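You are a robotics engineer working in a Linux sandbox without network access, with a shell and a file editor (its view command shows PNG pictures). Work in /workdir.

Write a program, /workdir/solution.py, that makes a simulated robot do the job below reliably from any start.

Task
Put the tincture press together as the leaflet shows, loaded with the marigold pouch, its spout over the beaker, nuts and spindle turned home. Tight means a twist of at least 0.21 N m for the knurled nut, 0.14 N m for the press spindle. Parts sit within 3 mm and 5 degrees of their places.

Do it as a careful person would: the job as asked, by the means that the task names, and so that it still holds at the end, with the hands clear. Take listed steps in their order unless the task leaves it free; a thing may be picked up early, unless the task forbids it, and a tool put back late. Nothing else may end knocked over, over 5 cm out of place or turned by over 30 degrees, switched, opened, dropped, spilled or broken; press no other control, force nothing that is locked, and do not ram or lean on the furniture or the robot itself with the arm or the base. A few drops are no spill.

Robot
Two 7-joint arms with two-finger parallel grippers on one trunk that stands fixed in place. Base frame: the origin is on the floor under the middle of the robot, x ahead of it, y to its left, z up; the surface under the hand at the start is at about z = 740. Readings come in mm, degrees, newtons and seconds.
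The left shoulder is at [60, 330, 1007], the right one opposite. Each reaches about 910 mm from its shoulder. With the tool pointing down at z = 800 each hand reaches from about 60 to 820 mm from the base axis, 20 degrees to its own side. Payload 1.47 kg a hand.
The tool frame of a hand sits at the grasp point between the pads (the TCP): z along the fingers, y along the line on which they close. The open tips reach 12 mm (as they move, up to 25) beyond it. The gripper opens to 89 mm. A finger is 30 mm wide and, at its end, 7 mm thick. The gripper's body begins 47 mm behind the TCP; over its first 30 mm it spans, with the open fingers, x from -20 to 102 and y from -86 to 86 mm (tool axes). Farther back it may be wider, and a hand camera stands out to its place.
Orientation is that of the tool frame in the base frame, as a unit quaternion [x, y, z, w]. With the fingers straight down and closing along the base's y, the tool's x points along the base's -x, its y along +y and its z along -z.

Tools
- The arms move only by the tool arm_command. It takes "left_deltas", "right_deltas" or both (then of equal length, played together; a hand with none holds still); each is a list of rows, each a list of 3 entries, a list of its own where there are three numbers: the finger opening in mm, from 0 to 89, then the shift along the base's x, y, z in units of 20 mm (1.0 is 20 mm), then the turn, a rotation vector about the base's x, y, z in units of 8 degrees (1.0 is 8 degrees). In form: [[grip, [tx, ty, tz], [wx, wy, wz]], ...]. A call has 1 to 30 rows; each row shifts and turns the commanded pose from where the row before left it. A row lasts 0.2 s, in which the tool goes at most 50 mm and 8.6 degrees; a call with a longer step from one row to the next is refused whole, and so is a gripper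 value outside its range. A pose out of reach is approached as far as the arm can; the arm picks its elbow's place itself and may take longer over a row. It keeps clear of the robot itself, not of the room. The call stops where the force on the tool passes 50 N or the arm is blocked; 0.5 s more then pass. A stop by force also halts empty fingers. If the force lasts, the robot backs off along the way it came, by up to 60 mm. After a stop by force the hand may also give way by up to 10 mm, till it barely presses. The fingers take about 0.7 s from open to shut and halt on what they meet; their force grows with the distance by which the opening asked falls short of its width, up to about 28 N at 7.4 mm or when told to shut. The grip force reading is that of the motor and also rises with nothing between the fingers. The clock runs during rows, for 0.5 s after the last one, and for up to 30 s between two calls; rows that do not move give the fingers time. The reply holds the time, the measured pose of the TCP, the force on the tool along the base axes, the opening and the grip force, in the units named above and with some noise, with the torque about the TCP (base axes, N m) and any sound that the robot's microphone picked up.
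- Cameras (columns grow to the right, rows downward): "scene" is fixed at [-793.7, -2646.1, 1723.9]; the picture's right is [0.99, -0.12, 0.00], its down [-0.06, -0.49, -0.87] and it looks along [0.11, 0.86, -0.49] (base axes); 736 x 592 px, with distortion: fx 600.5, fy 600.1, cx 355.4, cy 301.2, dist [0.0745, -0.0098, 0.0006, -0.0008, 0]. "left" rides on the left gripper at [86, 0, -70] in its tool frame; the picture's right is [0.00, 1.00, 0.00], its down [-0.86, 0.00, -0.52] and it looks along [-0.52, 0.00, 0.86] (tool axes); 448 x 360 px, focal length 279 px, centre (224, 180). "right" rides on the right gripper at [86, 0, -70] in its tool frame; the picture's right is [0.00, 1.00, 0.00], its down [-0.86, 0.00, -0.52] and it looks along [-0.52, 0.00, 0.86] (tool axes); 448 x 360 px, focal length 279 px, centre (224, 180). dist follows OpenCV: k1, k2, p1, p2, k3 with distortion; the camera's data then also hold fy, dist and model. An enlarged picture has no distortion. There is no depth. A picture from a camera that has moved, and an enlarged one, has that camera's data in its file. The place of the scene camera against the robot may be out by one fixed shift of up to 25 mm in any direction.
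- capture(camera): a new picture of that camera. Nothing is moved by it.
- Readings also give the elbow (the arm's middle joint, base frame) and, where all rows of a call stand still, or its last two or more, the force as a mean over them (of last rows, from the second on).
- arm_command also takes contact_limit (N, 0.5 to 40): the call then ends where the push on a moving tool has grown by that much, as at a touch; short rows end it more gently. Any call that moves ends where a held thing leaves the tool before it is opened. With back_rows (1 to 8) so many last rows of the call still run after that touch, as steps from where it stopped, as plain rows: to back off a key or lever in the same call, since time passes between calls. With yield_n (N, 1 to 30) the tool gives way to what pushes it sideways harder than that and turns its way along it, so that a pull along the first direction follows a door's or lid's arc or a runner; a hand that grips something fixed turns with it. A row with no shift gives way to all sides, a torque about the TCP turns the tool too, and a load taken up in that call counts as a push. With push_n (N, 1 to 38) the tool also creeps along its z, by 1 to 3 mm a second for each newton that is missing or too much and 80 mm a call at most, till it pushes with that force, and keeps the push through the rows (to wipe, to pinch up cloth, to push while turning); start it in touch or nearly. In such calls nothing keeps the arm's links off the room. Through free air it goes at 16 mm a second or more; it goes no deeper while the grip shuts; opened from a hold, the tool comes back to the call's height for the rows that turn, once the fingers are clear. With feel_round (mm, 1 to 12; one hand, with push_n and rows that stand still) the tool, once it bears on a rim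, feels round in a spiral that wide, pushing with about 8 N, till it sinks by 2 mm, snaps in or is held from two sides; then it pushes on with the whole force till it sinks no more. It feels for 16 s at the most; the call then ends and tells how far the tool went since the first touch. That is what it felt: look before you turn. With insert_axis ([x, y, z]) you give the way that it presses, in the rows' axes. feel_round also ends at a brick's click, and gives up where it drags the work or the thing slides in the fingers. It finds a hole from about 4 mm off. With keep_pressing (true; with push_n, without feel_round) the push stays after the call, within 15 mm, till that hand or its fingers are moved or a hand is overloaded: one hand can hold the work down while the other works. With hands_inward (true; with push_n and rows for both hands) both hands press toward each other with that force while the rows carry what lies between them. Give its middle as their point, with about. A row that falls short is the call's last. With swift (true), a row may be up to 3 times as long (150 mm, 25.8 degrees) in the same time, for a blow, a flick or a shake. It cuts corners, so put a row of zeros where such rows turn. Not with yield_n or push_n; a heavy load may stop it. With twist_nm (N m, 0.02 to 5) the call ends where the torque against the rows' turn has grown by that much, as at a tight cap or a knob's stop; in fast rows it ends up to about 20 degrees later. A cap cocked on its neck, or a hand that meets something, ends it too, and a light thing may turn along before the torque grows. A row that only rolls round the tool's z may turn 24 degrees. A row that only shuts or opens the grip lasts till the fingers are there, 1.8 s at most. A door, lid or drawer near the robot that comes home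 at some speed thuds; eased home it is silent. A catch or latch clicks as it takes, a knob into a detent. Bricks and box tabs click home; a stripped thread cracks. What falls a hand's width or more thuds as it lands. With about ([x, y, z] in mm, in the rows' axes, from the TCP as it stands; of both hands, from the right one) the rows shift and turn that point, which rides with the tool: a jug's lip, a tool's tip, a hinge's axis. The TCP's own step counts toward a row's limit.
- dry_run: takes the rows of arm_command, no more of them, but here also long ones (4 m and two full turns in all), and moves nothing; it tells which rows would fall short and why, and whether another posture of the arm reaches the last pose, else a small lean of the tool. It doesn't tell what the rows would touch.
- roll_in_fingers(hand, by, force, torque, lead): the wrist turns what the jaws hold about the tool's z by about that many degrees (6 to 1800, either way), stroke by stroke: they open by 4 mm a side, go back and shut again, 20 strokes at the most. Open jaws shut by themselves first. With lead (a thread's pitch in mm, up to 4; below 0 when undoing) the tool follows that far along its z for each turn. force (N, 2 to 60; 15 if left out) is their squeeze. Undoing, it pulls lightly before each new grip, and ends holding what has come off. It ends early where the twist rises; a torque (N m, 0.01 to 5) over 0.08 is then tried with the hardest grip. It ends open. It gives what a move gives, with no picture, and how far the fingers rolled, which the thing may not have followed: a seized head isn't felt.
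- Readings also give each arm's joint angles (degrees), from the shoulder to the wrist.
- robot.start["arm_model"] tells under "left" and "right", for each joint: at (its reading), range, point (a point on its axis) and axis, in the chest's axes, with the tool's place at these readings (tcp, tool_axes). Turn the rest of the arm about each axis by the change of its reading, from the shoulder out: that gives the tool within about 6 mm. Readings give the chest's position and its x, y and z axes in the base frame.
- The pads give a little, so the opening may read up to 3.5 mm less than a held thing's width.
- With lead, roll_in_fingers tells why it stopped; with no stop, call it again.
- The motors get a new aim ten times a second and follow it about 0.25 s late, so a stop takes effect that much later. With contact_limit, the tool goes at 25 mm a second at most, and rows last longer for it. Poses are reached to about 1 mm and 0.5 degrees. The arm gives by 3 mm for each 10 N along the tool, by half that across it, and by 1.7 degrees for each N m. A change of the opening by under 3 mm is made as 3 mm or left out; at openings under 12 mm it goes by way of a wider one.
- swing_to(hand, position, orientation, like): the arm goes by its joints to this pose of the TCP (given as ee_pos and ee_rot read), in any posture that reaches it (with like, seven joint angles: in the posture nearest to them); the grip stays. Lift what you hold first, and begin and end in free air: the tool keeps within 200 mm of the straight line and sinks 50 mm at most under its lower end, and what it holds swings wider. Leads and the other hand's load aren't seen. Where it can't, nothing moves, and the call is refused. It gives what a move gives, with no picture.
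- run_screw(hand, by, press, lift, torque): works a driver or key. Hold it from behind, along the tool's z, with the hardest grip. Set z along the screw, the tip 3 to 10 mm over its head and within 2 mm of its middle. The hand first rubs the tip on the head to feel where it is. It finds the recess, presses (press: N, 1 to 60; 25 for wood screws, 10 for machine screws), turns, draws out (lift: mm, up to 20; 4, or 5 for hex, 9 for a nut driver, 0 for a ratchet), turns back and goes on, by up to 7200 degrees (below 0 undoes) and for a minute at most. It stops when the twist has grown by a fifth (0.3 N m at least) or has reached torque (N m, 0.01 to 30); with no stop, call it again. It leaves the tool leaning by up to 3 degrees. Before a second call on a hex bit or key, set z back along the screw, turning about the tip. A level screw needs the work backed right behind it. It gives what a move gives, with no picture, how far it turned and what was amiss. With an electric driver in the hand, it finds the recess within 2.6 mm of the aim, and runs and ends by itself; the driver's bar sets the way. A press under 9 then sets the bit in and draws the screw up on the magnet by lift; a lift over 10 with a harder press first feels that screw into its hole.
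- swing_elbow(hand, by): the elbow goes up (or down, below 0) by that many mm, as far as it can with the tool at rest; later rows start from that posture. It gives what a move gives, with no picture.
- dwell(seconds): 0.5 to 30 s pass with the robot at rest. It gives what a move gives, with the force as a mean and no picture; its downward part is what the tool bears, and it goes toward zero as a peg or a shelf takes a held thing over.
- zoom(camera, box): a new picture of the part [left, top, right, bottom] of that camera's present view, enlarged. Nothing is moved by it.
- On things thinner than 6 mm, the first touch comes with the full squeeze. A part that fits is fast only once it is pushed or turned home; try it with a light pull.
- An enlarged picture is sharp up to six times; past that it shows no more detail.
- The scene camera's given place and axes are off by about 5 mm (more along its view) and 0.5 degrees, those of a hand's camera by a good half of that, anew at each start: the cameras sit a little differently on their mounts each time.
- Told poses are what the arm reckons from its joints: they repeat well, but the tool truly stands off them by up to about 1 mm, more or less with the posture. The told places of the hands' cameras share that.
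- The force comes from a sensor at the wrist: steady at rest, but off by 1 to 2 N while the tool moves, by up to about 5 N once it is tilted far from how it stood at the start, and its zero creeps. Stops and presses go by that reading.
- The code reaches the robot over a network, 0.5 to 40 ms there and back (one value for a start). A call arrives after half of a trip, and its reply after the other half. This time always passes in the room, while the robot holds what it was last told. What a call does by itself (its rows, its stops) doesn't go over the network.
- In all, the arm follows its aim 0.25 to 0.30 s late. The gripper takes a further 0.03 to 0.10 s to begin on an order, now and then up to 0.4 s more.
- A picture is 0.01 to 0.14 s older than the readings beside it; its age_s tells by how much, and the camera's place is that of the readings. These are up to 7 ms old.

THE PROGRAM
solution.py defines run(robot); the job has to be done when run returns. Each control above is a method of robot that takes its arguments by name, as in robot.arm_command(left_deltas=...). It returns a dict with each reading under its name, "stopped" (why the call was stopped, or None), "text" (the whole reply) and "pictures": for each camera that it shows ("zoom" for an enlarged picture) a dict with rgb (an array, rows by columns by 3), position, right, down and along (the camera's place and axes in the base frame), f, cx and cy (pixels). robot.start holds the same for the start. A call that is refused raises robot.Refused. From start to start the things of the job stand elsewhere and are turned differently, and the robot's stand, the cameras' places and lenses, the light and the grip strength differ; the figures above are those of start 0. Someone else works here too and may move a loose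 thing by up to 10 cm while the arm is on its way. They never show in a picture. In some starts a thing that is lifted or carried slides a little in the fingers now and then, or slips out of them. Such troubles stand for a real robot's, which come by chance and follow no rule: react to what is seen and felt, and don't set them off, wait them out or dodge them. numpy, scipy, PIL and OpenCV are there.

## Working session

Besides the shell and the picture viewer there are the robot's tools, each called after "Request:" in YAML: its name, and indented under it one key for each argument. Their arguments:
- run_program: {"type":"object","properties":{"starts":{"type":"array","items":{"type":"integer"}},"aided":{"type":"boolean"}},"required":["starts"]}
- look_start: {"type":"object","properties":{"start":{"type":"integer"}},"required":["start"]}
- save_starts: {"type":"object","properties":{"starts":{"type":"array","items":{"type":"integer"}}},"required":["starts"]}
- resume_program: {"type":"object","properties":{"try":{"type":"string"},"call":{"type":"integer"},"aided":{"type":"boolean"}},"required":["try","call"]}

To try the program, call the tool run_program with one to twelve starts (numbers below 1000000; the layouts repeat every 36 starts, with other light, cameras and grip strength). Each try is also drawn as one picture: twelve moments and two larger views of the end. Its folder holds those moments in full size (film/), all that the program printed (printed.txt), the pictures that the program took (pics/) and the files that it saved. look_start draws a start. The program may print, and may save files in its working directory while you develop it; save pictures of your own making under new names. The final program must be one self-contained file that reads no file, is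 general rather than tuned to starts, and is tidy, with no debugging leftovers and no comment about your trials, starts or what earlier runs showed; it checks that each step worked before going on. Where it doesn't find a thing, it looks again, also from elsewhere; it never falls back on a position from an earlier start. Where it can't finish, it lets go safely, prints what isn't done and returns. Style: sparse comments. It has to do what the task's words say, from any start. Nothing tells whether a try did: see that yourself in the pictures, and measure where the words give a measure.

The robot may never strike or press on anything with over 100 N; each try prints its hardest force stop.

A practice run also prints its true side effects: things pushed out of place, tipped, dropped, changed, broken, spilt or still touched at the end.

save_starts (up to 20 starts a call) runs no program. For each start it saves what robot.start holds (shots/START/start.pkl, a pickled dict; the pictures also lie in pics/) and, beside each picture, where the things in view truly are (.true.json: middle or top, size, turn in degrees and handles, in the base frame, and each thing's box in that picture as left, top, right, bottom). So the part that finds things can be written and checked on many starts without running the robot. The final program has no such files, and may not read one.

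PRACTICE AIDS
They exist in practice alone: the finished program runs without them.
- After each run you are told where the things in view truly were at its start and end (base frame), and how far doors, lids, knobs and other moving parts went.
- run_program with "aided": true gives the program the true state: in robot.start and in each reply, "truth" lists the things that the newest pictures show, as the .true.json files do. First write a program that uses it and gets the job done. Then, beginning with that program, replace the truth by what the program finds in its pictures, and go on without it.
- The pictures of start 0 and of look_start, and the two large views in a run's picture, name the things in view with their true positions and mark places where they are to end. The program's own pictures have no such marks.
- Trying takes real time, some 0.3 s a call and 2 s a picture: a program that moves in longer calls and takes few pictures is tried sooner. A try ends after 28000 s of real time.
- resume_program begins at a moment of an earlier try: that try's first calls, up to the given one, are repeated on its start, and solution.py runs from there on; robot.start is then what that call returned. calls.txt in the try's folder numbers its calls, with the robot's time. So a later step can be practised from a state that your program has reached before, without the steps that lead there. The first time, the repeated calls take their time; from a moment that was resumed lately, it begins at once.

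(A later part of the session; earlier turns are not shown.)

View /tmp/m.png

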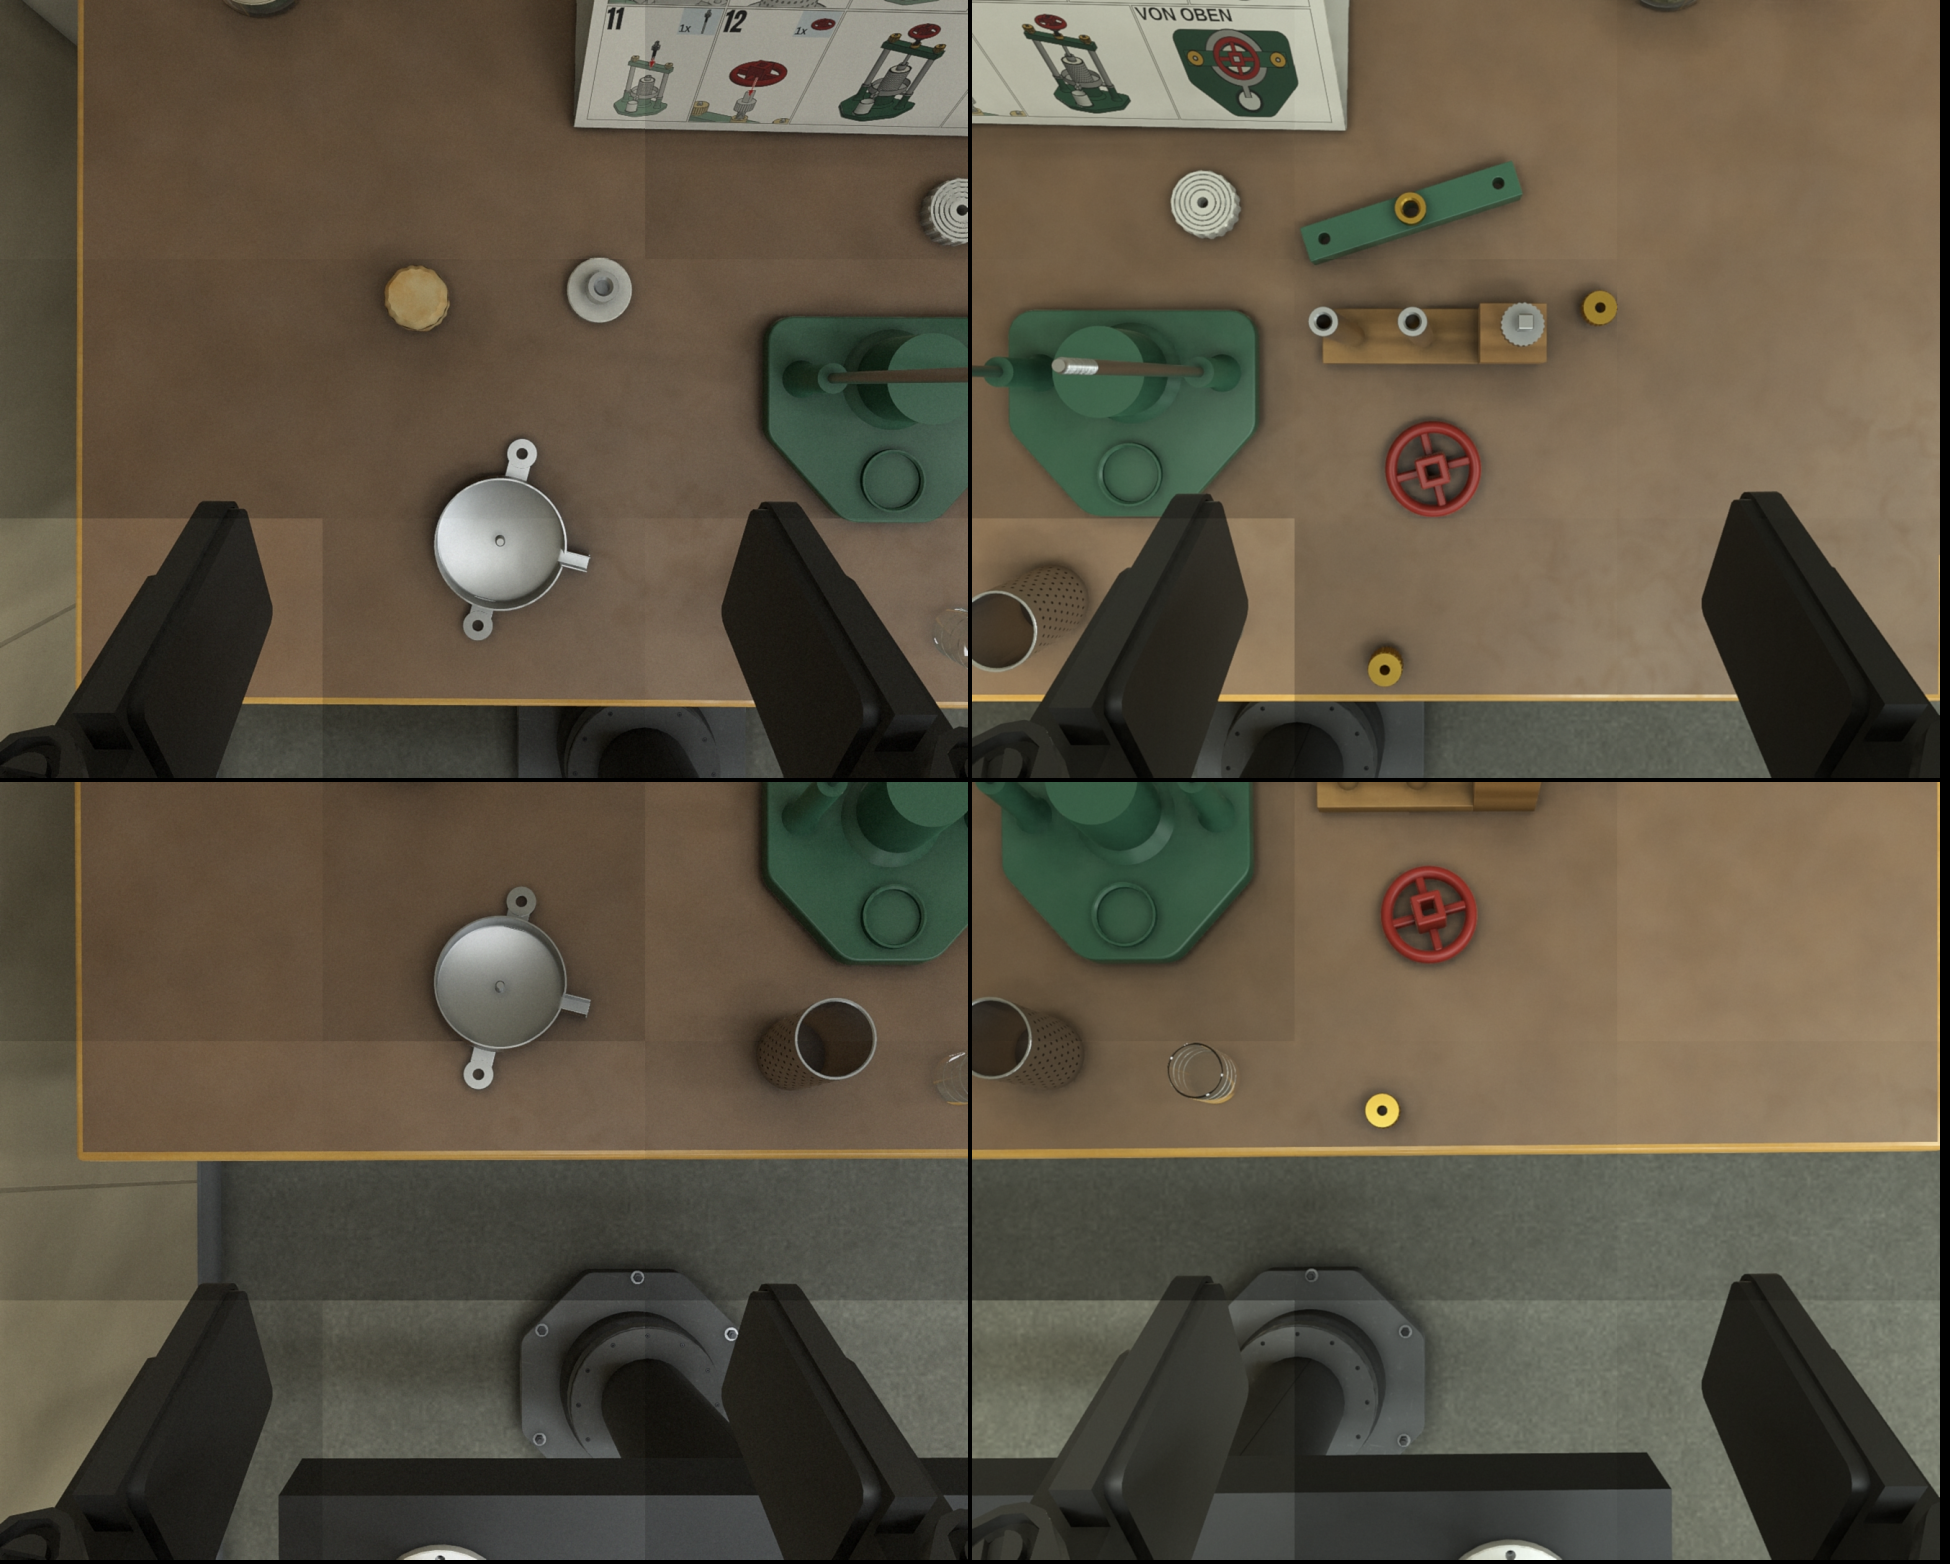

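```bash
cd /workdir && ls -la . src dev && cat src/*.py
```

```text
.:
total 44
drwxr-xr-x  8 agent agent 4096 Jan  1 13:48 .
drwxr-xr-x 22 root  root  4096 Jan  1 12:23 ..
drwxr-xr-x  2 agent agent 4096 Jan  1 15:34 dev
drwxr-xr-x  2 agent agent 4096 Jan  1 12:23 pics
drwxr-xr-x 28 agent agent 4096 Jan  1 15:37 runs
drwxr-xr-x 38 agent agent 4096 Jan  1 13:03 shots
-rw-r--r--  1 agent agent 9723 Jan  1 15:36 solution.py
drwxr-xr-x  2 agent agent 4096 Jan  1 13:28 src
drwxr-xr-x  3 agent agent 4096 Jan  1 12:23 start0

dev:
total 72
drwxr-xr-x 2 agent agent 4096 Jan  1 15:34 .
drwxr-xr-x 8 agent agent 4096 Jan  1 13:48 ..
-rw-r--r-- 1 agent agent 2278 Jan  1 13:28 ba.py
-rw-r--r-- 1 agent agent 2659 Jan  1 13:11 base.py
-rw-r--r-- 1 agent agent 1700 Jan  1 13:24 exp.py
-rw-r--r-- 1 agent agent 2636 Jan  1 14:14 exp2.py
-rw-r--r-- 1 agent agent  925 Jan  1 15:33 fing.pkl
-rw-r--r-- 1 agent agent 2799 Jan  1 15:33 fing.py
-rw-r--r-- 1 agent agent  925 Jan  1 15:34 joint.pkl
-rw-r--r-- 1 agent agent 2683 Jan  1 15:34 joint.py
-rw-r--r-- 1 agent agent 1295 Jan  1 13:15 kin.py
-rw-r--r-- 1 agent agent 1213 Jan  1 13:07 lay.py
-rw-r--r-- 1 agent agent 1019 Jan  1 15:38 lib.py
-rw-r--r-- 1 agent agent  537 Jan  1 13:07 mont.py
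-rw-r--r-- 1 agent agent  805 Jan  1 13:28 mounts.pkl
-rw-r--r-- 1 agent agent 1533 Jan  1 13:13 rect.py
-rw-r--r-- 1 agent agent  212 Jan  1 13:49 showlog.sh

src:
total 24
drwxr-xr-x 2 agent agent 4096 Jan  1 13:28 .
drwxr-xr-x 8 agent agent 4096 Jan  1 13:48 ..
-rw-r--r-- 1 agent agent 1577 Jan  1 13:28 a_head.py
-rw-r--r-- 1 agent agent 3306 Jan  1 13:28 b_shape.py
-rw-r--r-- 1 agent agent 5218 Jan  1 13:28 c_see.py
"""Assembles the tincture press.  Lengths are in mm, angles in degrees, poses are 4 x 4 matrices."""
import heapq
import itertools

import cv2
import numpy as np
from scipy.spatial.transform import Rotation

TABLE = 740.0
HANDS = ("left", "right")
UP = np.array([0.0, 0.0, 1.0])


class Trouble(Exception):
    """A step did not work."""


# ---------------------------------------------------------------- poses

def pose(position=(0, 0, 0), turn=(0, 0, 0)):
    T = np.eye(4)
    T[:3, :3] = Rotation.from_rotvec(np.asarray(turn, float), degrees=True).as_matrix()
    T[:3, 3] = position
    return T


def upright(x, y, z, yaw=0.0):
    return pose((x, y, z), (0, 0, yaw))


def inverse(T):
    return np.linalg.inv(T)


def apply(T, points):
    return np.asarray(points, float) @ T[:3, :3].T + T[:3, 3]


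def nudged(T, step):
    """T shifted by step[:3] and turned about its own origin by step[3:], in the outer axes."""
    out = pose(T[:3, 3] + step[:3], step[3:])
    out[:3, :3] = out[:3, :3] @ T[:3, :3]
    return out


def turn_between(A, B):
    return Rotation.from_matrix(B[:3, :3] @ A[:3, :3].T).as_rotvec(degrees=True)


def yaw_of(T):
    return float(np.degrees(np.arctan2(T[1, 0], T[0, 0])))


def lean_of(T):
    return float(np.degrees(np.arccos(np.clip(T[2, 2], -1, 1))))


def wrap(angle, period=360.0):
    return (angle + period / 2) % period - period / 2


def heading(angle):
    return np.array([np.cos(np.radians(angle)), np.sin(np.radians(angle)), 0.0])


def unit(v):
    return v / np.maximum(np.linalg.norm(v, axis=-1, keepdims=True), 1e-9)


# ---------------------------------------------------------------- shapes

class Shape:
    """A part in its own frame (origin at the middle of its foot): solids, and the edges that a picture shows."""

    def __init__(self):
        self.drums, self.boxes, self.walls, self.curves = [], [], [], []

    def drum(self, radius, z0, z1, bore=0.0, at=(0, 0)):
        self.drums.append((*at, bore, radius, z0, z1))
        return self

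    def box(self, x0, x1, y0, y1, z0, z1):
        self.boxes.append(np.array([[x0, y0, z0], [x1, y1, z1]], float))
        return self

    def ring(self, radius, z, at=(0, 0), arc=(0, 360)):
        count = int(np.clip(radius * 3, 24, 72) * (arc[1] - arc[0]) / 360)
        a = np.radians(arc[0] + (np.arange(count) + 0.5) / count * (arc[1] - arc[0]))
        out = np.stack([np.cos(a), np.sin(a), 0 * a], 1)
        self.curves.append((radius * out + [*at, z], np.cross(UP, out)))
        return self

    def line(self, *corners, spacing=3.0):
        for a, b in itertools.pairwise(np.array(corners, float)):
            count = max(3, int(np.linalg.norm(b - a) / spacing))
            share = (np.arange(count)[:, None] + 0.5) / count
            self.curves.append((a + share * (b - a), np.tile(unit(b - a), (count, 1))))
        return self

    def wall(self, radius, z0, z1, at=(0, 0)):
        self.walls.append((*at, radius, z0, z1))
        return self

    def edges(self, eye):
        """Points and tangents of the edges, with the outlines of round walls as seen from eye."""
        curves = list(self.curves)
        for x, y, radius, z0, z1 in self.walls:
            away = np.hypot(eye[0] - x, eye[1] - y)
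            if away < radius * 1.6:
                continue
            zs = np.linspace(z0, z1, int(np.clip((z1 - z0) / 1.5, 5, 30)))
            for side in (-1, 1):
                a = np.arctan2(eye[1] - y, eye[0] - x) + side * np.arccos(radius / away)
                foot = np.array([x + radius * np.cos(a), y + radius * np.sin(a), 0])
                curves.append((foot + zs[:, None] * UP, np.tile(UP, (len(zs), 1))))
        return np.vstack([c[0] for c in curves]), np.vstack([c[1] for c in curves])

    def hides(self, points, eye, grow=-0.3):
        """Which of the points its solids hide from eye."""
        hidden = np.zeros(len(points), bool)
        ray = eye - points
        ray = np.where(np.abs(ray) < 1e-9, 1e-9, ray)
        for low, high in self.boxes:
            a, b = (low - grow - points) / ray, (high + grow - points) / ray
            enter, leave = np.minimum(a, b).max(1), np.maximum(a, b).min(1)
            hidden |= (enter < leave) & (leave > 0) & (enter < 1)
        for x, y, bore, radius, z0, z1 in self.drums:
            a, b = (z0 - grow - points[:, 2]) / ray[:, 2], (z1 + grow - points[:, 2]) / ray[:, 2]
            enter, leave = np.maximum(np.minimum(a, b), 0), np.minimum(np.maximum(a, b), 1)
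            start, way = points[:, :2] - (x, y), ray[:, :2]
            nearest = np.clip(-(start * way).sum(1) / (way * way).sum(1), enter, np.maximum(enter, leave))
            near, r0, r1 = (np.linalg.norm(start + t[:, None] * way, axis=1) for t in (nearest, enter, leave))
            hidden |= (enter < leave) & (near < radius + grow) & (np.maximum(r0, r1) > bore - grow)
        return hidden


# ---------------------------------------------------------------- pictures

class Picture:
    def __init__(self, data, tool, gap, mount=None):
        self.rgb, self.f = data["rgb"], data["f"]
        self.centre = np.array([data["cx"], data["cy"]]) - 0.5
        self.told = np.eye(4)
        self.told[:3] = np.stack([data[k] for k in ("right", "down", "along", "position")], 1)
        self.tool, self.gap = tool, gap
        self.camera = self.told if mount is None else self.told @ mount
        self.tone = cv2.GaussianBlur(np.sqrt(self.rgb.astype(np.float32) + 4), (0, 0), 0.8)
        self.tensors = {}

    @property
    def eye(self):
        return self.camera[:3, 3]

    def project(self, points):
        local = (points - self.eye) @ self.camera[:3, :3]
        return self.centre + self.f * local[..., :2] / np.maximum(local[..., 2:], 1.0)

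    def lift(self, pixels, z):
        """The points at height z that these pixels show."""
        flat = (np.asarray(pixels, float) - self.centre) / self.f
        rays = np.concatenate([flat, np.ones_like(flat[..., :1])], -1) @ self.camera[:3, :3].T
        return self.eye + rays * ((z - self.eye[2]) / np.minimum(rays[..., 2:], -0.05))

    def scale(self, point):
        """Pixels to the mm at this point."""
        return self.f / max((point - self.eye) @ self.camera[:3, 2], 20.0)

    def inside(self, pixels, border=3):
        return ((pixels > border) & (pixels < np.array(self.rgb.shape[1::-1]) - 1 - border)).all(-1)

    @staticmethod
    def sample(image, pixels):
        flat = pixels.reshape(-1, 2).astype(np.float32)
        grid = np.resize(flat, (-(-len(flat) // 1000), 1000, 2))
        values = cv2.remap(image, grid, None, cv2.INTER_LINEAR, borderMode=cv2.BORDER_REPLICATE)
        return values.reshape(grid.shape[0] * 1000, -1)[:len(flat)].reshape(*pixels.shape[:-1], -1)

    def normals(self, points, tangents):
        along = unit(self.project(points + 0.2 * tangents) - self.project(points))
        return np.stack([-along[..., 1], along[..., 0]], -1)

    def find_edges(self, pixels, normals, reach):
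        """The strongest edge within reach pixels along each normal: its offset and its strength."""
        step = max(0.5, reach / 16)
        offsets = np.arange(-reach - 2 * step, reach + 2.01 * step, step)
        along = np.stack([normals[:, 1], -normals[:, 0]], 1)
        probes = pixels[:, None] + offsets[:, None] * normals[:, None]
        profile = sum(self.sample(self.tone, probes + k * along[:, None]) for k in (-1.5, 0, 1.5)) / 3
        slope = np.linalg.norm(profile[:, 2:] - profile[:, :-2], axis=2) / (2 * step)
        before, here, after = slope[:, :-2], slope[:, 1:-1], slope[:, 2:]
        peak = (here >= before) & (here > after)
        offsets = offsets[2:-2]
        best = np.argmax(peak * np.sqrt(here) * np.exp(-0.5 * (offsets / (0.7 * reach)) ** 2), 1)
        a, b, c = (v[np.arange(len(best)), best] for v in (before, here, after))
        shift = np.clip(0.5 * (a - c) / np.minimum(a - 2 * b + c, -1e-6), -0.5, 0.5)
        return offsets[best] + shift * step, np.where(peak.any(1), b, 0.0)


def adjust(model, spread, reaches):
    """Finds the small change that lays a model's edges on those of the pictures.

    model(change) gives a list of (picture, place, tangents), where place(change) gives the edge points; spread is
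    how large each entry of the change is expected to be; reaches are the search widths in mm, one for each round.
    Returns the change and the share of the edge points that agree with it.
    """
    spread = np.array(spread, float)
    change = np.zeros(len(spread))
    free = np.flatnonzero(spread)
    agree = 0.0
    for reach in reaches:
        misses, slopes, weights, sizes = [], [], [], []
        for picture, place, tangents in model(change):
            points = place(change)
            if len(points) < 4:
                continue
            pixels, normals = picture.project(points), picture.normals(points, tangents)
            scale = picture.scale(points.mean(0))
            width = max(reach * scale, 2.0)
            offset, strength = picture.find_edges(pixels, normals, width)
            moved = [picture.project(place(change + 0.02 * np.eye(len(change))[k])) - pixels for k in free]
            slopes.append(np.stack([(m * normals).sum(1) for m in moved], 1) / 0.02 / scale)
            misses.append(offset / scale)
            weights.append(strength ** 2 / (strength ** 2 + 0.12 ** 2))
            sizes.append(np.full(len(points), width / scale))
        if not misses:
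            return change, 0.0
        miss, slope, weight, size = (np.concatenate(v) for v in (misses, slopes, weights, sizes))
        step = np.zeros(len(free))
        for narrowing in (0.8, 0.5, 0.35, 0.25):
            w = weight / (1 + ((miss - slope @ step) / (narrowing * size)) ** 2) ** 2 / (0.6 * size) ** 2
            normal = slope.T @ (slope * w[:, None]) + np.diag(spread[free] ** -2.0)
            step = np.linalg.solve(normal, slope.T @ (w * miss) - change[free] / spread[free] ** 2)
        change[free] += step
        agree = float(np.mean((np.abs(miss - slope @ step) < 0.55 * size) & (weight > 0.3)))
    return change, agree
```

```bash
cd /workdir && cat dev/lib.py dev/fing.py dev/joint.py dev/lay.py dev/base.py dev/kin.py dev/showlog.sh
```

```text
import glob,pickle,sys
sys.path.insert(0,'/workdir/dev')
for _f in sorted(glob.glob('/workdir/src/*.py')): exec(compile(open(_f).read(),_f,'exec'))
from rect import tile
np.set_printoptions(suppress=True,precision=2,linewidth=170)
def loadpic(f,mount=None):
    d=pickle.load(open(f,'rb')); T=np.eye(4); T[:3,:3]=Rotation.from_quat(d['ee_rot']).as_matrix(); T[:3,3]=d['ee_pos']
    return Picture(d,T,d['gap'],mount)
def overlay(pic,pts,col=(0,255,255),up=2,im=None,gamma=0.7):
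    if im is None: im=cv2.resize((255*(pic.rgb/255.)**gamma).astype(np.uint8),None,fx=up,fy=up,interpolation=cv2.INTER_CUBIC)
    for u,v in pic.project(pts): cv2.circle(im,(int(((u+.5)*up-.5)*8),int(((v+.5)*up-.5)*8)),8,col,-1,cv2.LINE_AA,3)
    return im
def loadmosaic(f,mount=None):
    d=pickle.load(open(f,'rb')); T=np.eye(4); T[:3,:3]=Rotation.from_quat(d['ee_rot']).as_matrix(); T[:3,3]=d['ee_pos']
    d['rgb']=np.vstack([np.hstack([cv2.imdecode(t['rgb'],1) for t in r]) for r in d['tiles']])
    return Picture(d,T,d['gap'],mount)
from lib import *
def tip(g): return 55*np.sqrt(1-((g/2-8.985)/55)**2)-30.04
G0=np.array([0,-1,-15, 16,7, 0, 8,13,-9,  0,0.])
def fingers(gap,g):
    yp,zt,xf,xn,yo,zn,xb,yb,zb,_,_=G0+g
    P=[];T=[]
    def line(a,b,n):
        a,b=np.array(a,float),np.array(b,float); P.append(a+(np.arange(n)[:,None]+.5)/n*(b-a)); T.append(np.tile(unit(b-a),(n,1)))
    line((-12,yp,zt),(11,yp,zt),16); line((xf,yp,-5),(xf,yp,-34),20); line((xn,yo,-4),(xn,yo,-9 if gap>70 else -26 if gap<30 else -12),12); line((xn,2.8,zn),(xn,6.2,zn),10)
    if gap<30: line((xb,9.5,zb),(xb,12.3,zb),8)
    if gap<60: line((xb,yb,-12),(xb,yb,-30),12)
    P=np.vstack(P)+[0,gap/2,tip(gap)]; T=np.vstack(T)
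    return np.vstack([P,P*[1,-1,1]]),np.vstack([T,T*[1,-1,1]])
B0=np.array([58,33,58,11,-80,22,24.8,16,211,3,4])
def base(g):
    zp,rp,zb,rb,xr,ri,ro,zr,zt,rt,rr=B0+g
    s=Shape().drum(rp,0,zp).ring(rp,zp).wall(rp,22,55).ring(ri,zr,(xr,0)).ring(ro,zr,(xr,0))
    for y in(-72,72):
        s.drum(rb,0,zb,at=(0,y)).drum(rr,0,zt-1,at=(0,y)).ring(rb,zb,(0,y)).ring(rt,zt,(0,y)).wall(rr,70,185,(0,y)).wall(rb,22,55,(0,y))
    return s
def ring(self,radius,z,at=(0,0),arc=(0,360)):
    a=np.radians(np.arange(48)*7.5); out=np.stack([np.cos(a),np.sin(a),0*a],1); self.curves.append((radius*out+[*at,z],np.cross(UP,out))); return self
AX={24:(458,20),28:(458,20),15:(508,70),4:(508,70)}
def seen(p,m): return p.told@inverse(pose(m[:3],m[3:6]))@inverse(p.told)
def fmodel(pics,mget,gget):
    def model(c):
        out=[]
        for p in pics:
            P,t=fingers(p.gap,gget(c)); T=seen(p,mget(c))@p.tool; ok=p.inside(p.project(apply(T,P)),6)
            out.append((p,lambda c,p=p,ok=ok:apply(seen(p,mget(c))@p.tool,fingers(p.gap,gget(c))[0][ok]),t[ok]@T[:3,:3].T))
        return out
    return model
if __name__=='__main__':
    Shape.ring=ring
    M=pickle.load(open('/workdir/dev/mounts.pkl','rb'))
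    F={k:[loadpic(f'/workdir/runs/013_start{k[0]}/{k[1]}_{t}.pkl') for t in('f89a','f89b','f50','f15')] for k in M}
    g=np.zeros(11); ms={}
    for it in range(4):
        for k in M:
            c,ag=adjust(fmodel(F[k],lambda c:c,lambda c:g),[3,3,6,.4,.4,.4],[4,3,2,1.2,.8,.5,.4]); ms[k]=c
            if it in(0,3): print(k,round(ag,2),c,M[k])
        def model(c): return sum([fmodel(F[k],lambda c,k=k:ms[k]+c[11+6*i:17+6*i] if 0 else ms[k]+c[11+6*list(M).index(k):17+6*list(M).index(k)],lambda c:g+c[:11])(c) for i,k in enumerate(M)],[])
        c,ag=adjust(model,[0.5,0,0]+[2]*6+[0,0]+[2,2,2,.3,.3,.3]*8,[1,.7,.5,.4]); g=g+c[:11]; print(ag,G0+g)
    D=np.array([ms[k]-M[k] for k in M if k!=(28,'left')]); print(D,D.mean(0),D.std(0))
    k=(24,'left'); tile([overlay(p,pl(ms[k])) for p,pl,t in fmodel(F[k],lambda c:c,lambda c:g)(ms[k])],'/tmp/m.png',1800)
    pickle.dump((g,ms),open('/workdir/dev/fing.pkl','wb'))
from fing import *
Shape.ring=ring
g,ms=pickle.load(open('fing.pkl','rb')); ms[28,'left']=np.array([5.18,.41,4.34,.26,.22,.07])
from scipy.optimize import least_squares
from scipy.sparse import lil_matrix
K=list(ms)
F={k:[loadpic(f'/workdir/runs/013_start{k[0]}/{k[1]}_{t}.pkl') for t in('f89a','f89b','f50','f15')] for k in K}
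V={k:[loadpic(f) for f in sorted(glob.glob(f'/workdir/runs/013_start{k[0]}/{k[1]}_v*.pkl'))] for k in K}
# params: finger 11, base 11, per camera 6 mount + 3 arm offset, per view 6, per finger picture gap
n=22; I={}
for k in K:
    I[k]=n; n+=9
    for p in V[k]: I[id(p)]=n; n+=6
    for p in F[k]: I[id(p)]=n; n+=1
sp=np.zeros(n); x=np.zeros(n); x[:11]=g; sp[:11]=[.3,1,.3]+[3]*8; sp[11:22]=2
for k in K:
    x[I[k]:I[k]+6]=ms[k]; sp[I[k]:I[k]+9]=[3,3,6,.3,.3,.3,.5,.5,.5]
    for p in V[k]: sp[I[id(p)]:I[id(p)]+6]=[.3,.3,.3,.03,.03,.03]
    for p in F[k]: sp[I[id(p)]]=.15
def pts(k,p,x,eye=None):
    i=I[k]; j=I[id(p)]
    if eye is None:
        P,t=fingers(p.gap+x[j],x[:11]); T=seen(p,x[i:i+6])@p.tool
    else:
        P,t=base(x[11:22]).edges(eye); T=seen(p,x[i:i+6])@p.tool@pose(x[j:j+3],x[j+3:j+6])@inverse(p.tool)@upright(*(np.r_[AX[k[0]],740]+x[i+6:i+9]))
    return apply(T,P),t@T[:3,:3].T
for reach in (3,2,1.5,1,.8,.6,.6):
    H=np.diag(sp**-2.); b=-x/sp**2; rms=[]
    for k in K:
        for p in F[k]+V[k]:
            isv=p in V[k]; eye=p.eye-np.r_[AX[k[0]],740] if isv else None
            P,t=pts(k,p,x,eye); px=p.project(P); ok=p.inside(px,6)
            if isv: s=base(x[11:22]); ok&=~s.hides(s.edges(eye)[0],eye)
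            nr=p.normals(P,t)[ok]; sc=p.scale(P.mean(0)); w=max(reach*sc*(1 if isv else .5),2)
            off,st=p.find_edges(px[ok],nr,w)
            idx=list(range(11,22) if isv else range(9))+list(range(I[k],I[k]+9))+list(range(I[id(p)],I[id(p)]+(6 if isv else 1)))
            J=[]
            for q in idx:
                y=x.copy(); y[q]+=.01; J.append(((p.project(pts(k,p,y,eye)[0])-px)[ok]*nr).sum(1)/.01)
            J=np.array(J).T; W=st**2/(st**2+.0144)/(1+(off/(.4*w))**2)**2/(1.0**2)
            H[np.ix_(idx,idx)]+=J.T@(J*W[:,None]); b[idx]+=J.T@(W*off); rms.append(np.median(abs(off)))
    x+=np.linalg.solve(H,b); print(reach,np.mean(rms))
sd=np.sqrt(np.diag(np.linalg.inv(H)))
print(G0+x[:11],sd[:11]); print(B0+x[11:22],sd[11:22])
for k in K:
    v=np.array([x[I[id(p)]:I[id(p)]+6] for p in V[k]]); print(k,x[I[k]:I[k]+9],'view sd',v.std(0),[round(x[I[id(p)]],2) for p in F[k]])
    c,ag=adjust(fmodel(F[k],lambda c:c+x[I[k]:I[k]+6],lambda c:x[:11]),[3,3,6,.4,.4,.4],[1,.5,.4]); print('     finger only',c,round(ag,2))
pickle.dump((x[:11],{k:x[I[k]:I[k]+6] for k in K}),open('joint.pkl','wb'))
import json,pickle,numpy as np
def layout(s):
    out=[]
    for c in ('scene','left','right'):
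        for x in json.load(open(f'/workdir/shots/{s}/pics/000_{c}.true.json'))['things']:
            if not any(o['name']==x['name'] and o['centre']==x['centre'] for o in out): out.append(x)
    return out
if __name__=='__main__':
    import collections
    A=collections.defaultdict(list)
    for s in range(36):
        L=layout(s)
        sp=[x for x in L if x['name']=='press spindle'][0]['centre']
        ax=np.array([sp[0]-38,sp[1]+300])
        line=f'{s:2d} ax {ax} '
        for x in L:
            A[x['name']].append(list(x['centre'][:2])+list(np.array(x['centre'][:2])-ax)+[np.hypot(x['centre'][0]-60,x['centre'][1]-330),np.hypot(x['centre'][0]-60,x['centre'][1]+330),x['yaw']])
            if x['name'] not in('spacer tube','press spindle'): line+=f"{x['name'].split()[-1][:4] if 'plate' not in x['name'] else x['name'][:5]}({x['centre'][0]:.0f},{x['centre'][1]:.0f}) "
            if x['name']=='leaflet': line+=str(x['yaw'])+str(x['size'])
        print(line)
    for k,v in A.items():
        v=np.array(v); print(k,len(v),v.min(0).round(),v.max(0).round(), np.minimum(v[:,4],v[:,5]).max().round())
import numpy as np, pickle, json
from PIL import Image
from scipy.spatial.transform import Rotation as R

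def down(yaw=0, pitch=0):
    return R.from_euler('z',yaw,degrees=True)*R.from_euler('y',-pitch,degrees=True)*R.from_quat([0,1,0,0])

class B:
    def __init__(s,robot):
        s.r=robot; s.st=dict(robot.start); s.grip={'left':89,'right':89}; s.n=0
    def upd(s,r):
        s.st.update(r); return r
    def pos(s,h): return np.array(s.st[h+'_ee_pos'],float)
    def rot(s,h): return R.from_quat(s.st[h+'_ee_rot'])
    def move(s,h,p=None,q=None,grip=None,step=40,**kw):
        p0,q0=s.pos(h),s.rot(h)
        p=p0 if p is None else np.array(p,float); q=q0 if q is None else q
        if grip is not None: s.grip[h]=grip
        d=p-p0; w=(q*q0.inv()).as_rotvec(degrees=True)
        n=int(max(1,np.ceil(np.linalg.norm(d)/step),np.ceil(np.linalg.norm(w)/8)))
        rows=[[s.grip[h],list(d/n/20),list(w/n/8)]]*n
        while rows:
            r=s.upd(s.r.arm_command(**{h+'_deltas':rows[:30]},**kw)); rows=rows[30:]
            if r['stopped']: print('stopped',r['stopped']); break
        return r
    def proj(s,pic,P):
        d=np.array(P,float)-pic['position']
        z=d@pic['along']
        return np.array([pic['cx']+pic['f']*(d@pic['right'])/z,pic['cy']+pic['f']*(d@pic['down'])/z])

CAM_P=np.array([86,0,-70.]); CAM_A=np.array([-0.517,0,0.856]); CAM_D=np.array([-0.856,0,-0.517])
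def view(b,h,P,q,dist,size,tag,via=1080,v=0.0,log=[]):
    P=np.array(P,float)
    a=CAM_A+v*CAM_D; a/=np.linalg.norm(a)
    p=P-q.apply(a)*dist-q.apply(CAM_P)
    if via:
        c=b.pos(h); b.move(h,[c[0],c[1],max(via,c[2])]) if c[2]<via-5 else None
        goto(b,h,[p[0],p[1],max(via,p[2])],q)
    b.move(h,p,q)
    shot(b,h,P,size,tag)
def goto(b,h,p,q):
    d=np.array(p)-b.pos(h)
    w=(q*b.rot(h).inv()).as_rotvec(degrees=True)
    if np.linalg.norm(w)>60:
        try:
            b.upd(b.r.swing_to(hand=h,position=list(map(float,p)),orientation=list(map(float,q.as_quat()))))
        except Exception as e: print('swing',e)
    b.move(h,p,q)
def shot(b,h,P,size,tag):
    q=b.rot(h); C=b.pos(h)+q.apply(CAM_P); d=q.inv().apply(np.array(P)-C)
    z=d@CAM_A; u=224+279.1*d[1]/z; v=180+279.1*(d@CAM_D)/z
    w=min(448,max(75,279.1*size/z)); hh=w*360/448
    l=np.clip(u-w/2,0,448-w); t=np.clip(v-hh/2,0,360-hh)
    r=b.r.zoom(camera=h,box=[int(l),int(t),int(l+w),int(t+hh)])
    pic=dict(r['pictures']['zoom']); pic['ee_pos']=b.pos(h); pic['ee_rot']=b.rot(h).as_quat(); pic['joints']=b.st[h+'_joint angles']; pic['hand']=h; pic['gap']=b.st[h+'_finger_gap']
    pickle.dump(pic,open(f'{tag}.pkl','wb'))
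    print(tag,b.pos(h),b.st[h+'_joint angles'])
import numpy as np
from scipy.spatial.transform import Rotation as R
class Arm:
    def __init__(s,start,h):
        m=start['arm_model'][h]; s.at=np.array(m['at']); s.rng=np.array(m['range'])
        s.pt=np.array(m['point'])+start['chest position']; s.ax=np.array(m['axis']); s.ax/=np.linalg.norm(s.ax,axis=1)[:,None]
        s.tcp=np.array(m['tcp'])+start['chest position']; s.Rt=R.from_matrix(np.array(m['tool_axes']).T).as_matrix()
    def fk(s,q):
        M=np.eye(3); t=np.zeros(3); P=[];A=[]
        Rs=R.from_rotvec(s.ax*np.radians(np.array(q)-s.at)[:,None]).as_matrix()
        for i in range(7):
            P.append(M@s.pt[i]+t); A.append(M@s.ax[i])
            t=M@(s.pt[i]-Rs[i]@s.pt[i])+t; M=M@Rs[i]
        return M@s.tcp+t,M@s.Rt,np.array(P),np.array(A)
    def ik(s,p,Q,q0,it=100):
        q=np.array(q0,float)
        for k in range(it):
            t,M,P,A=s.fk(q)
            e=np.r_[p-t,200*R.from_matrix(Q@M.T).as_rotvec()]
            J=np.vstack([np.cross(A,t-P).T,200*A.T])
            Ji=J.T@np.linalg.inv(J@J.T+25*np.eye(6))
            z=np.zeros(7); z[2]=-np.radians(q[2])*.3*(k<it-20)
            dq=Ji@e+(np.eye(7)-Ji@J)@z
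            dq*=min(1,.3/np.abs(dq).max())
            q=np.clip(q+np.degrees(dq),s.rng[:,0],s.rng[:,1])
        return q,np.linalg.norm(e)
d=$(ls -d /workdir/runs/* | tail -1); [ -n "$1" ] && d=$(ls -d /workdir/runs/$1*); echo $d
cat $d/log.txt | grep -v '^fine' | cut -c1-260 | sed 's/; the commanded.*//; s/the force on the tool changed.*/CONTACT/'
```

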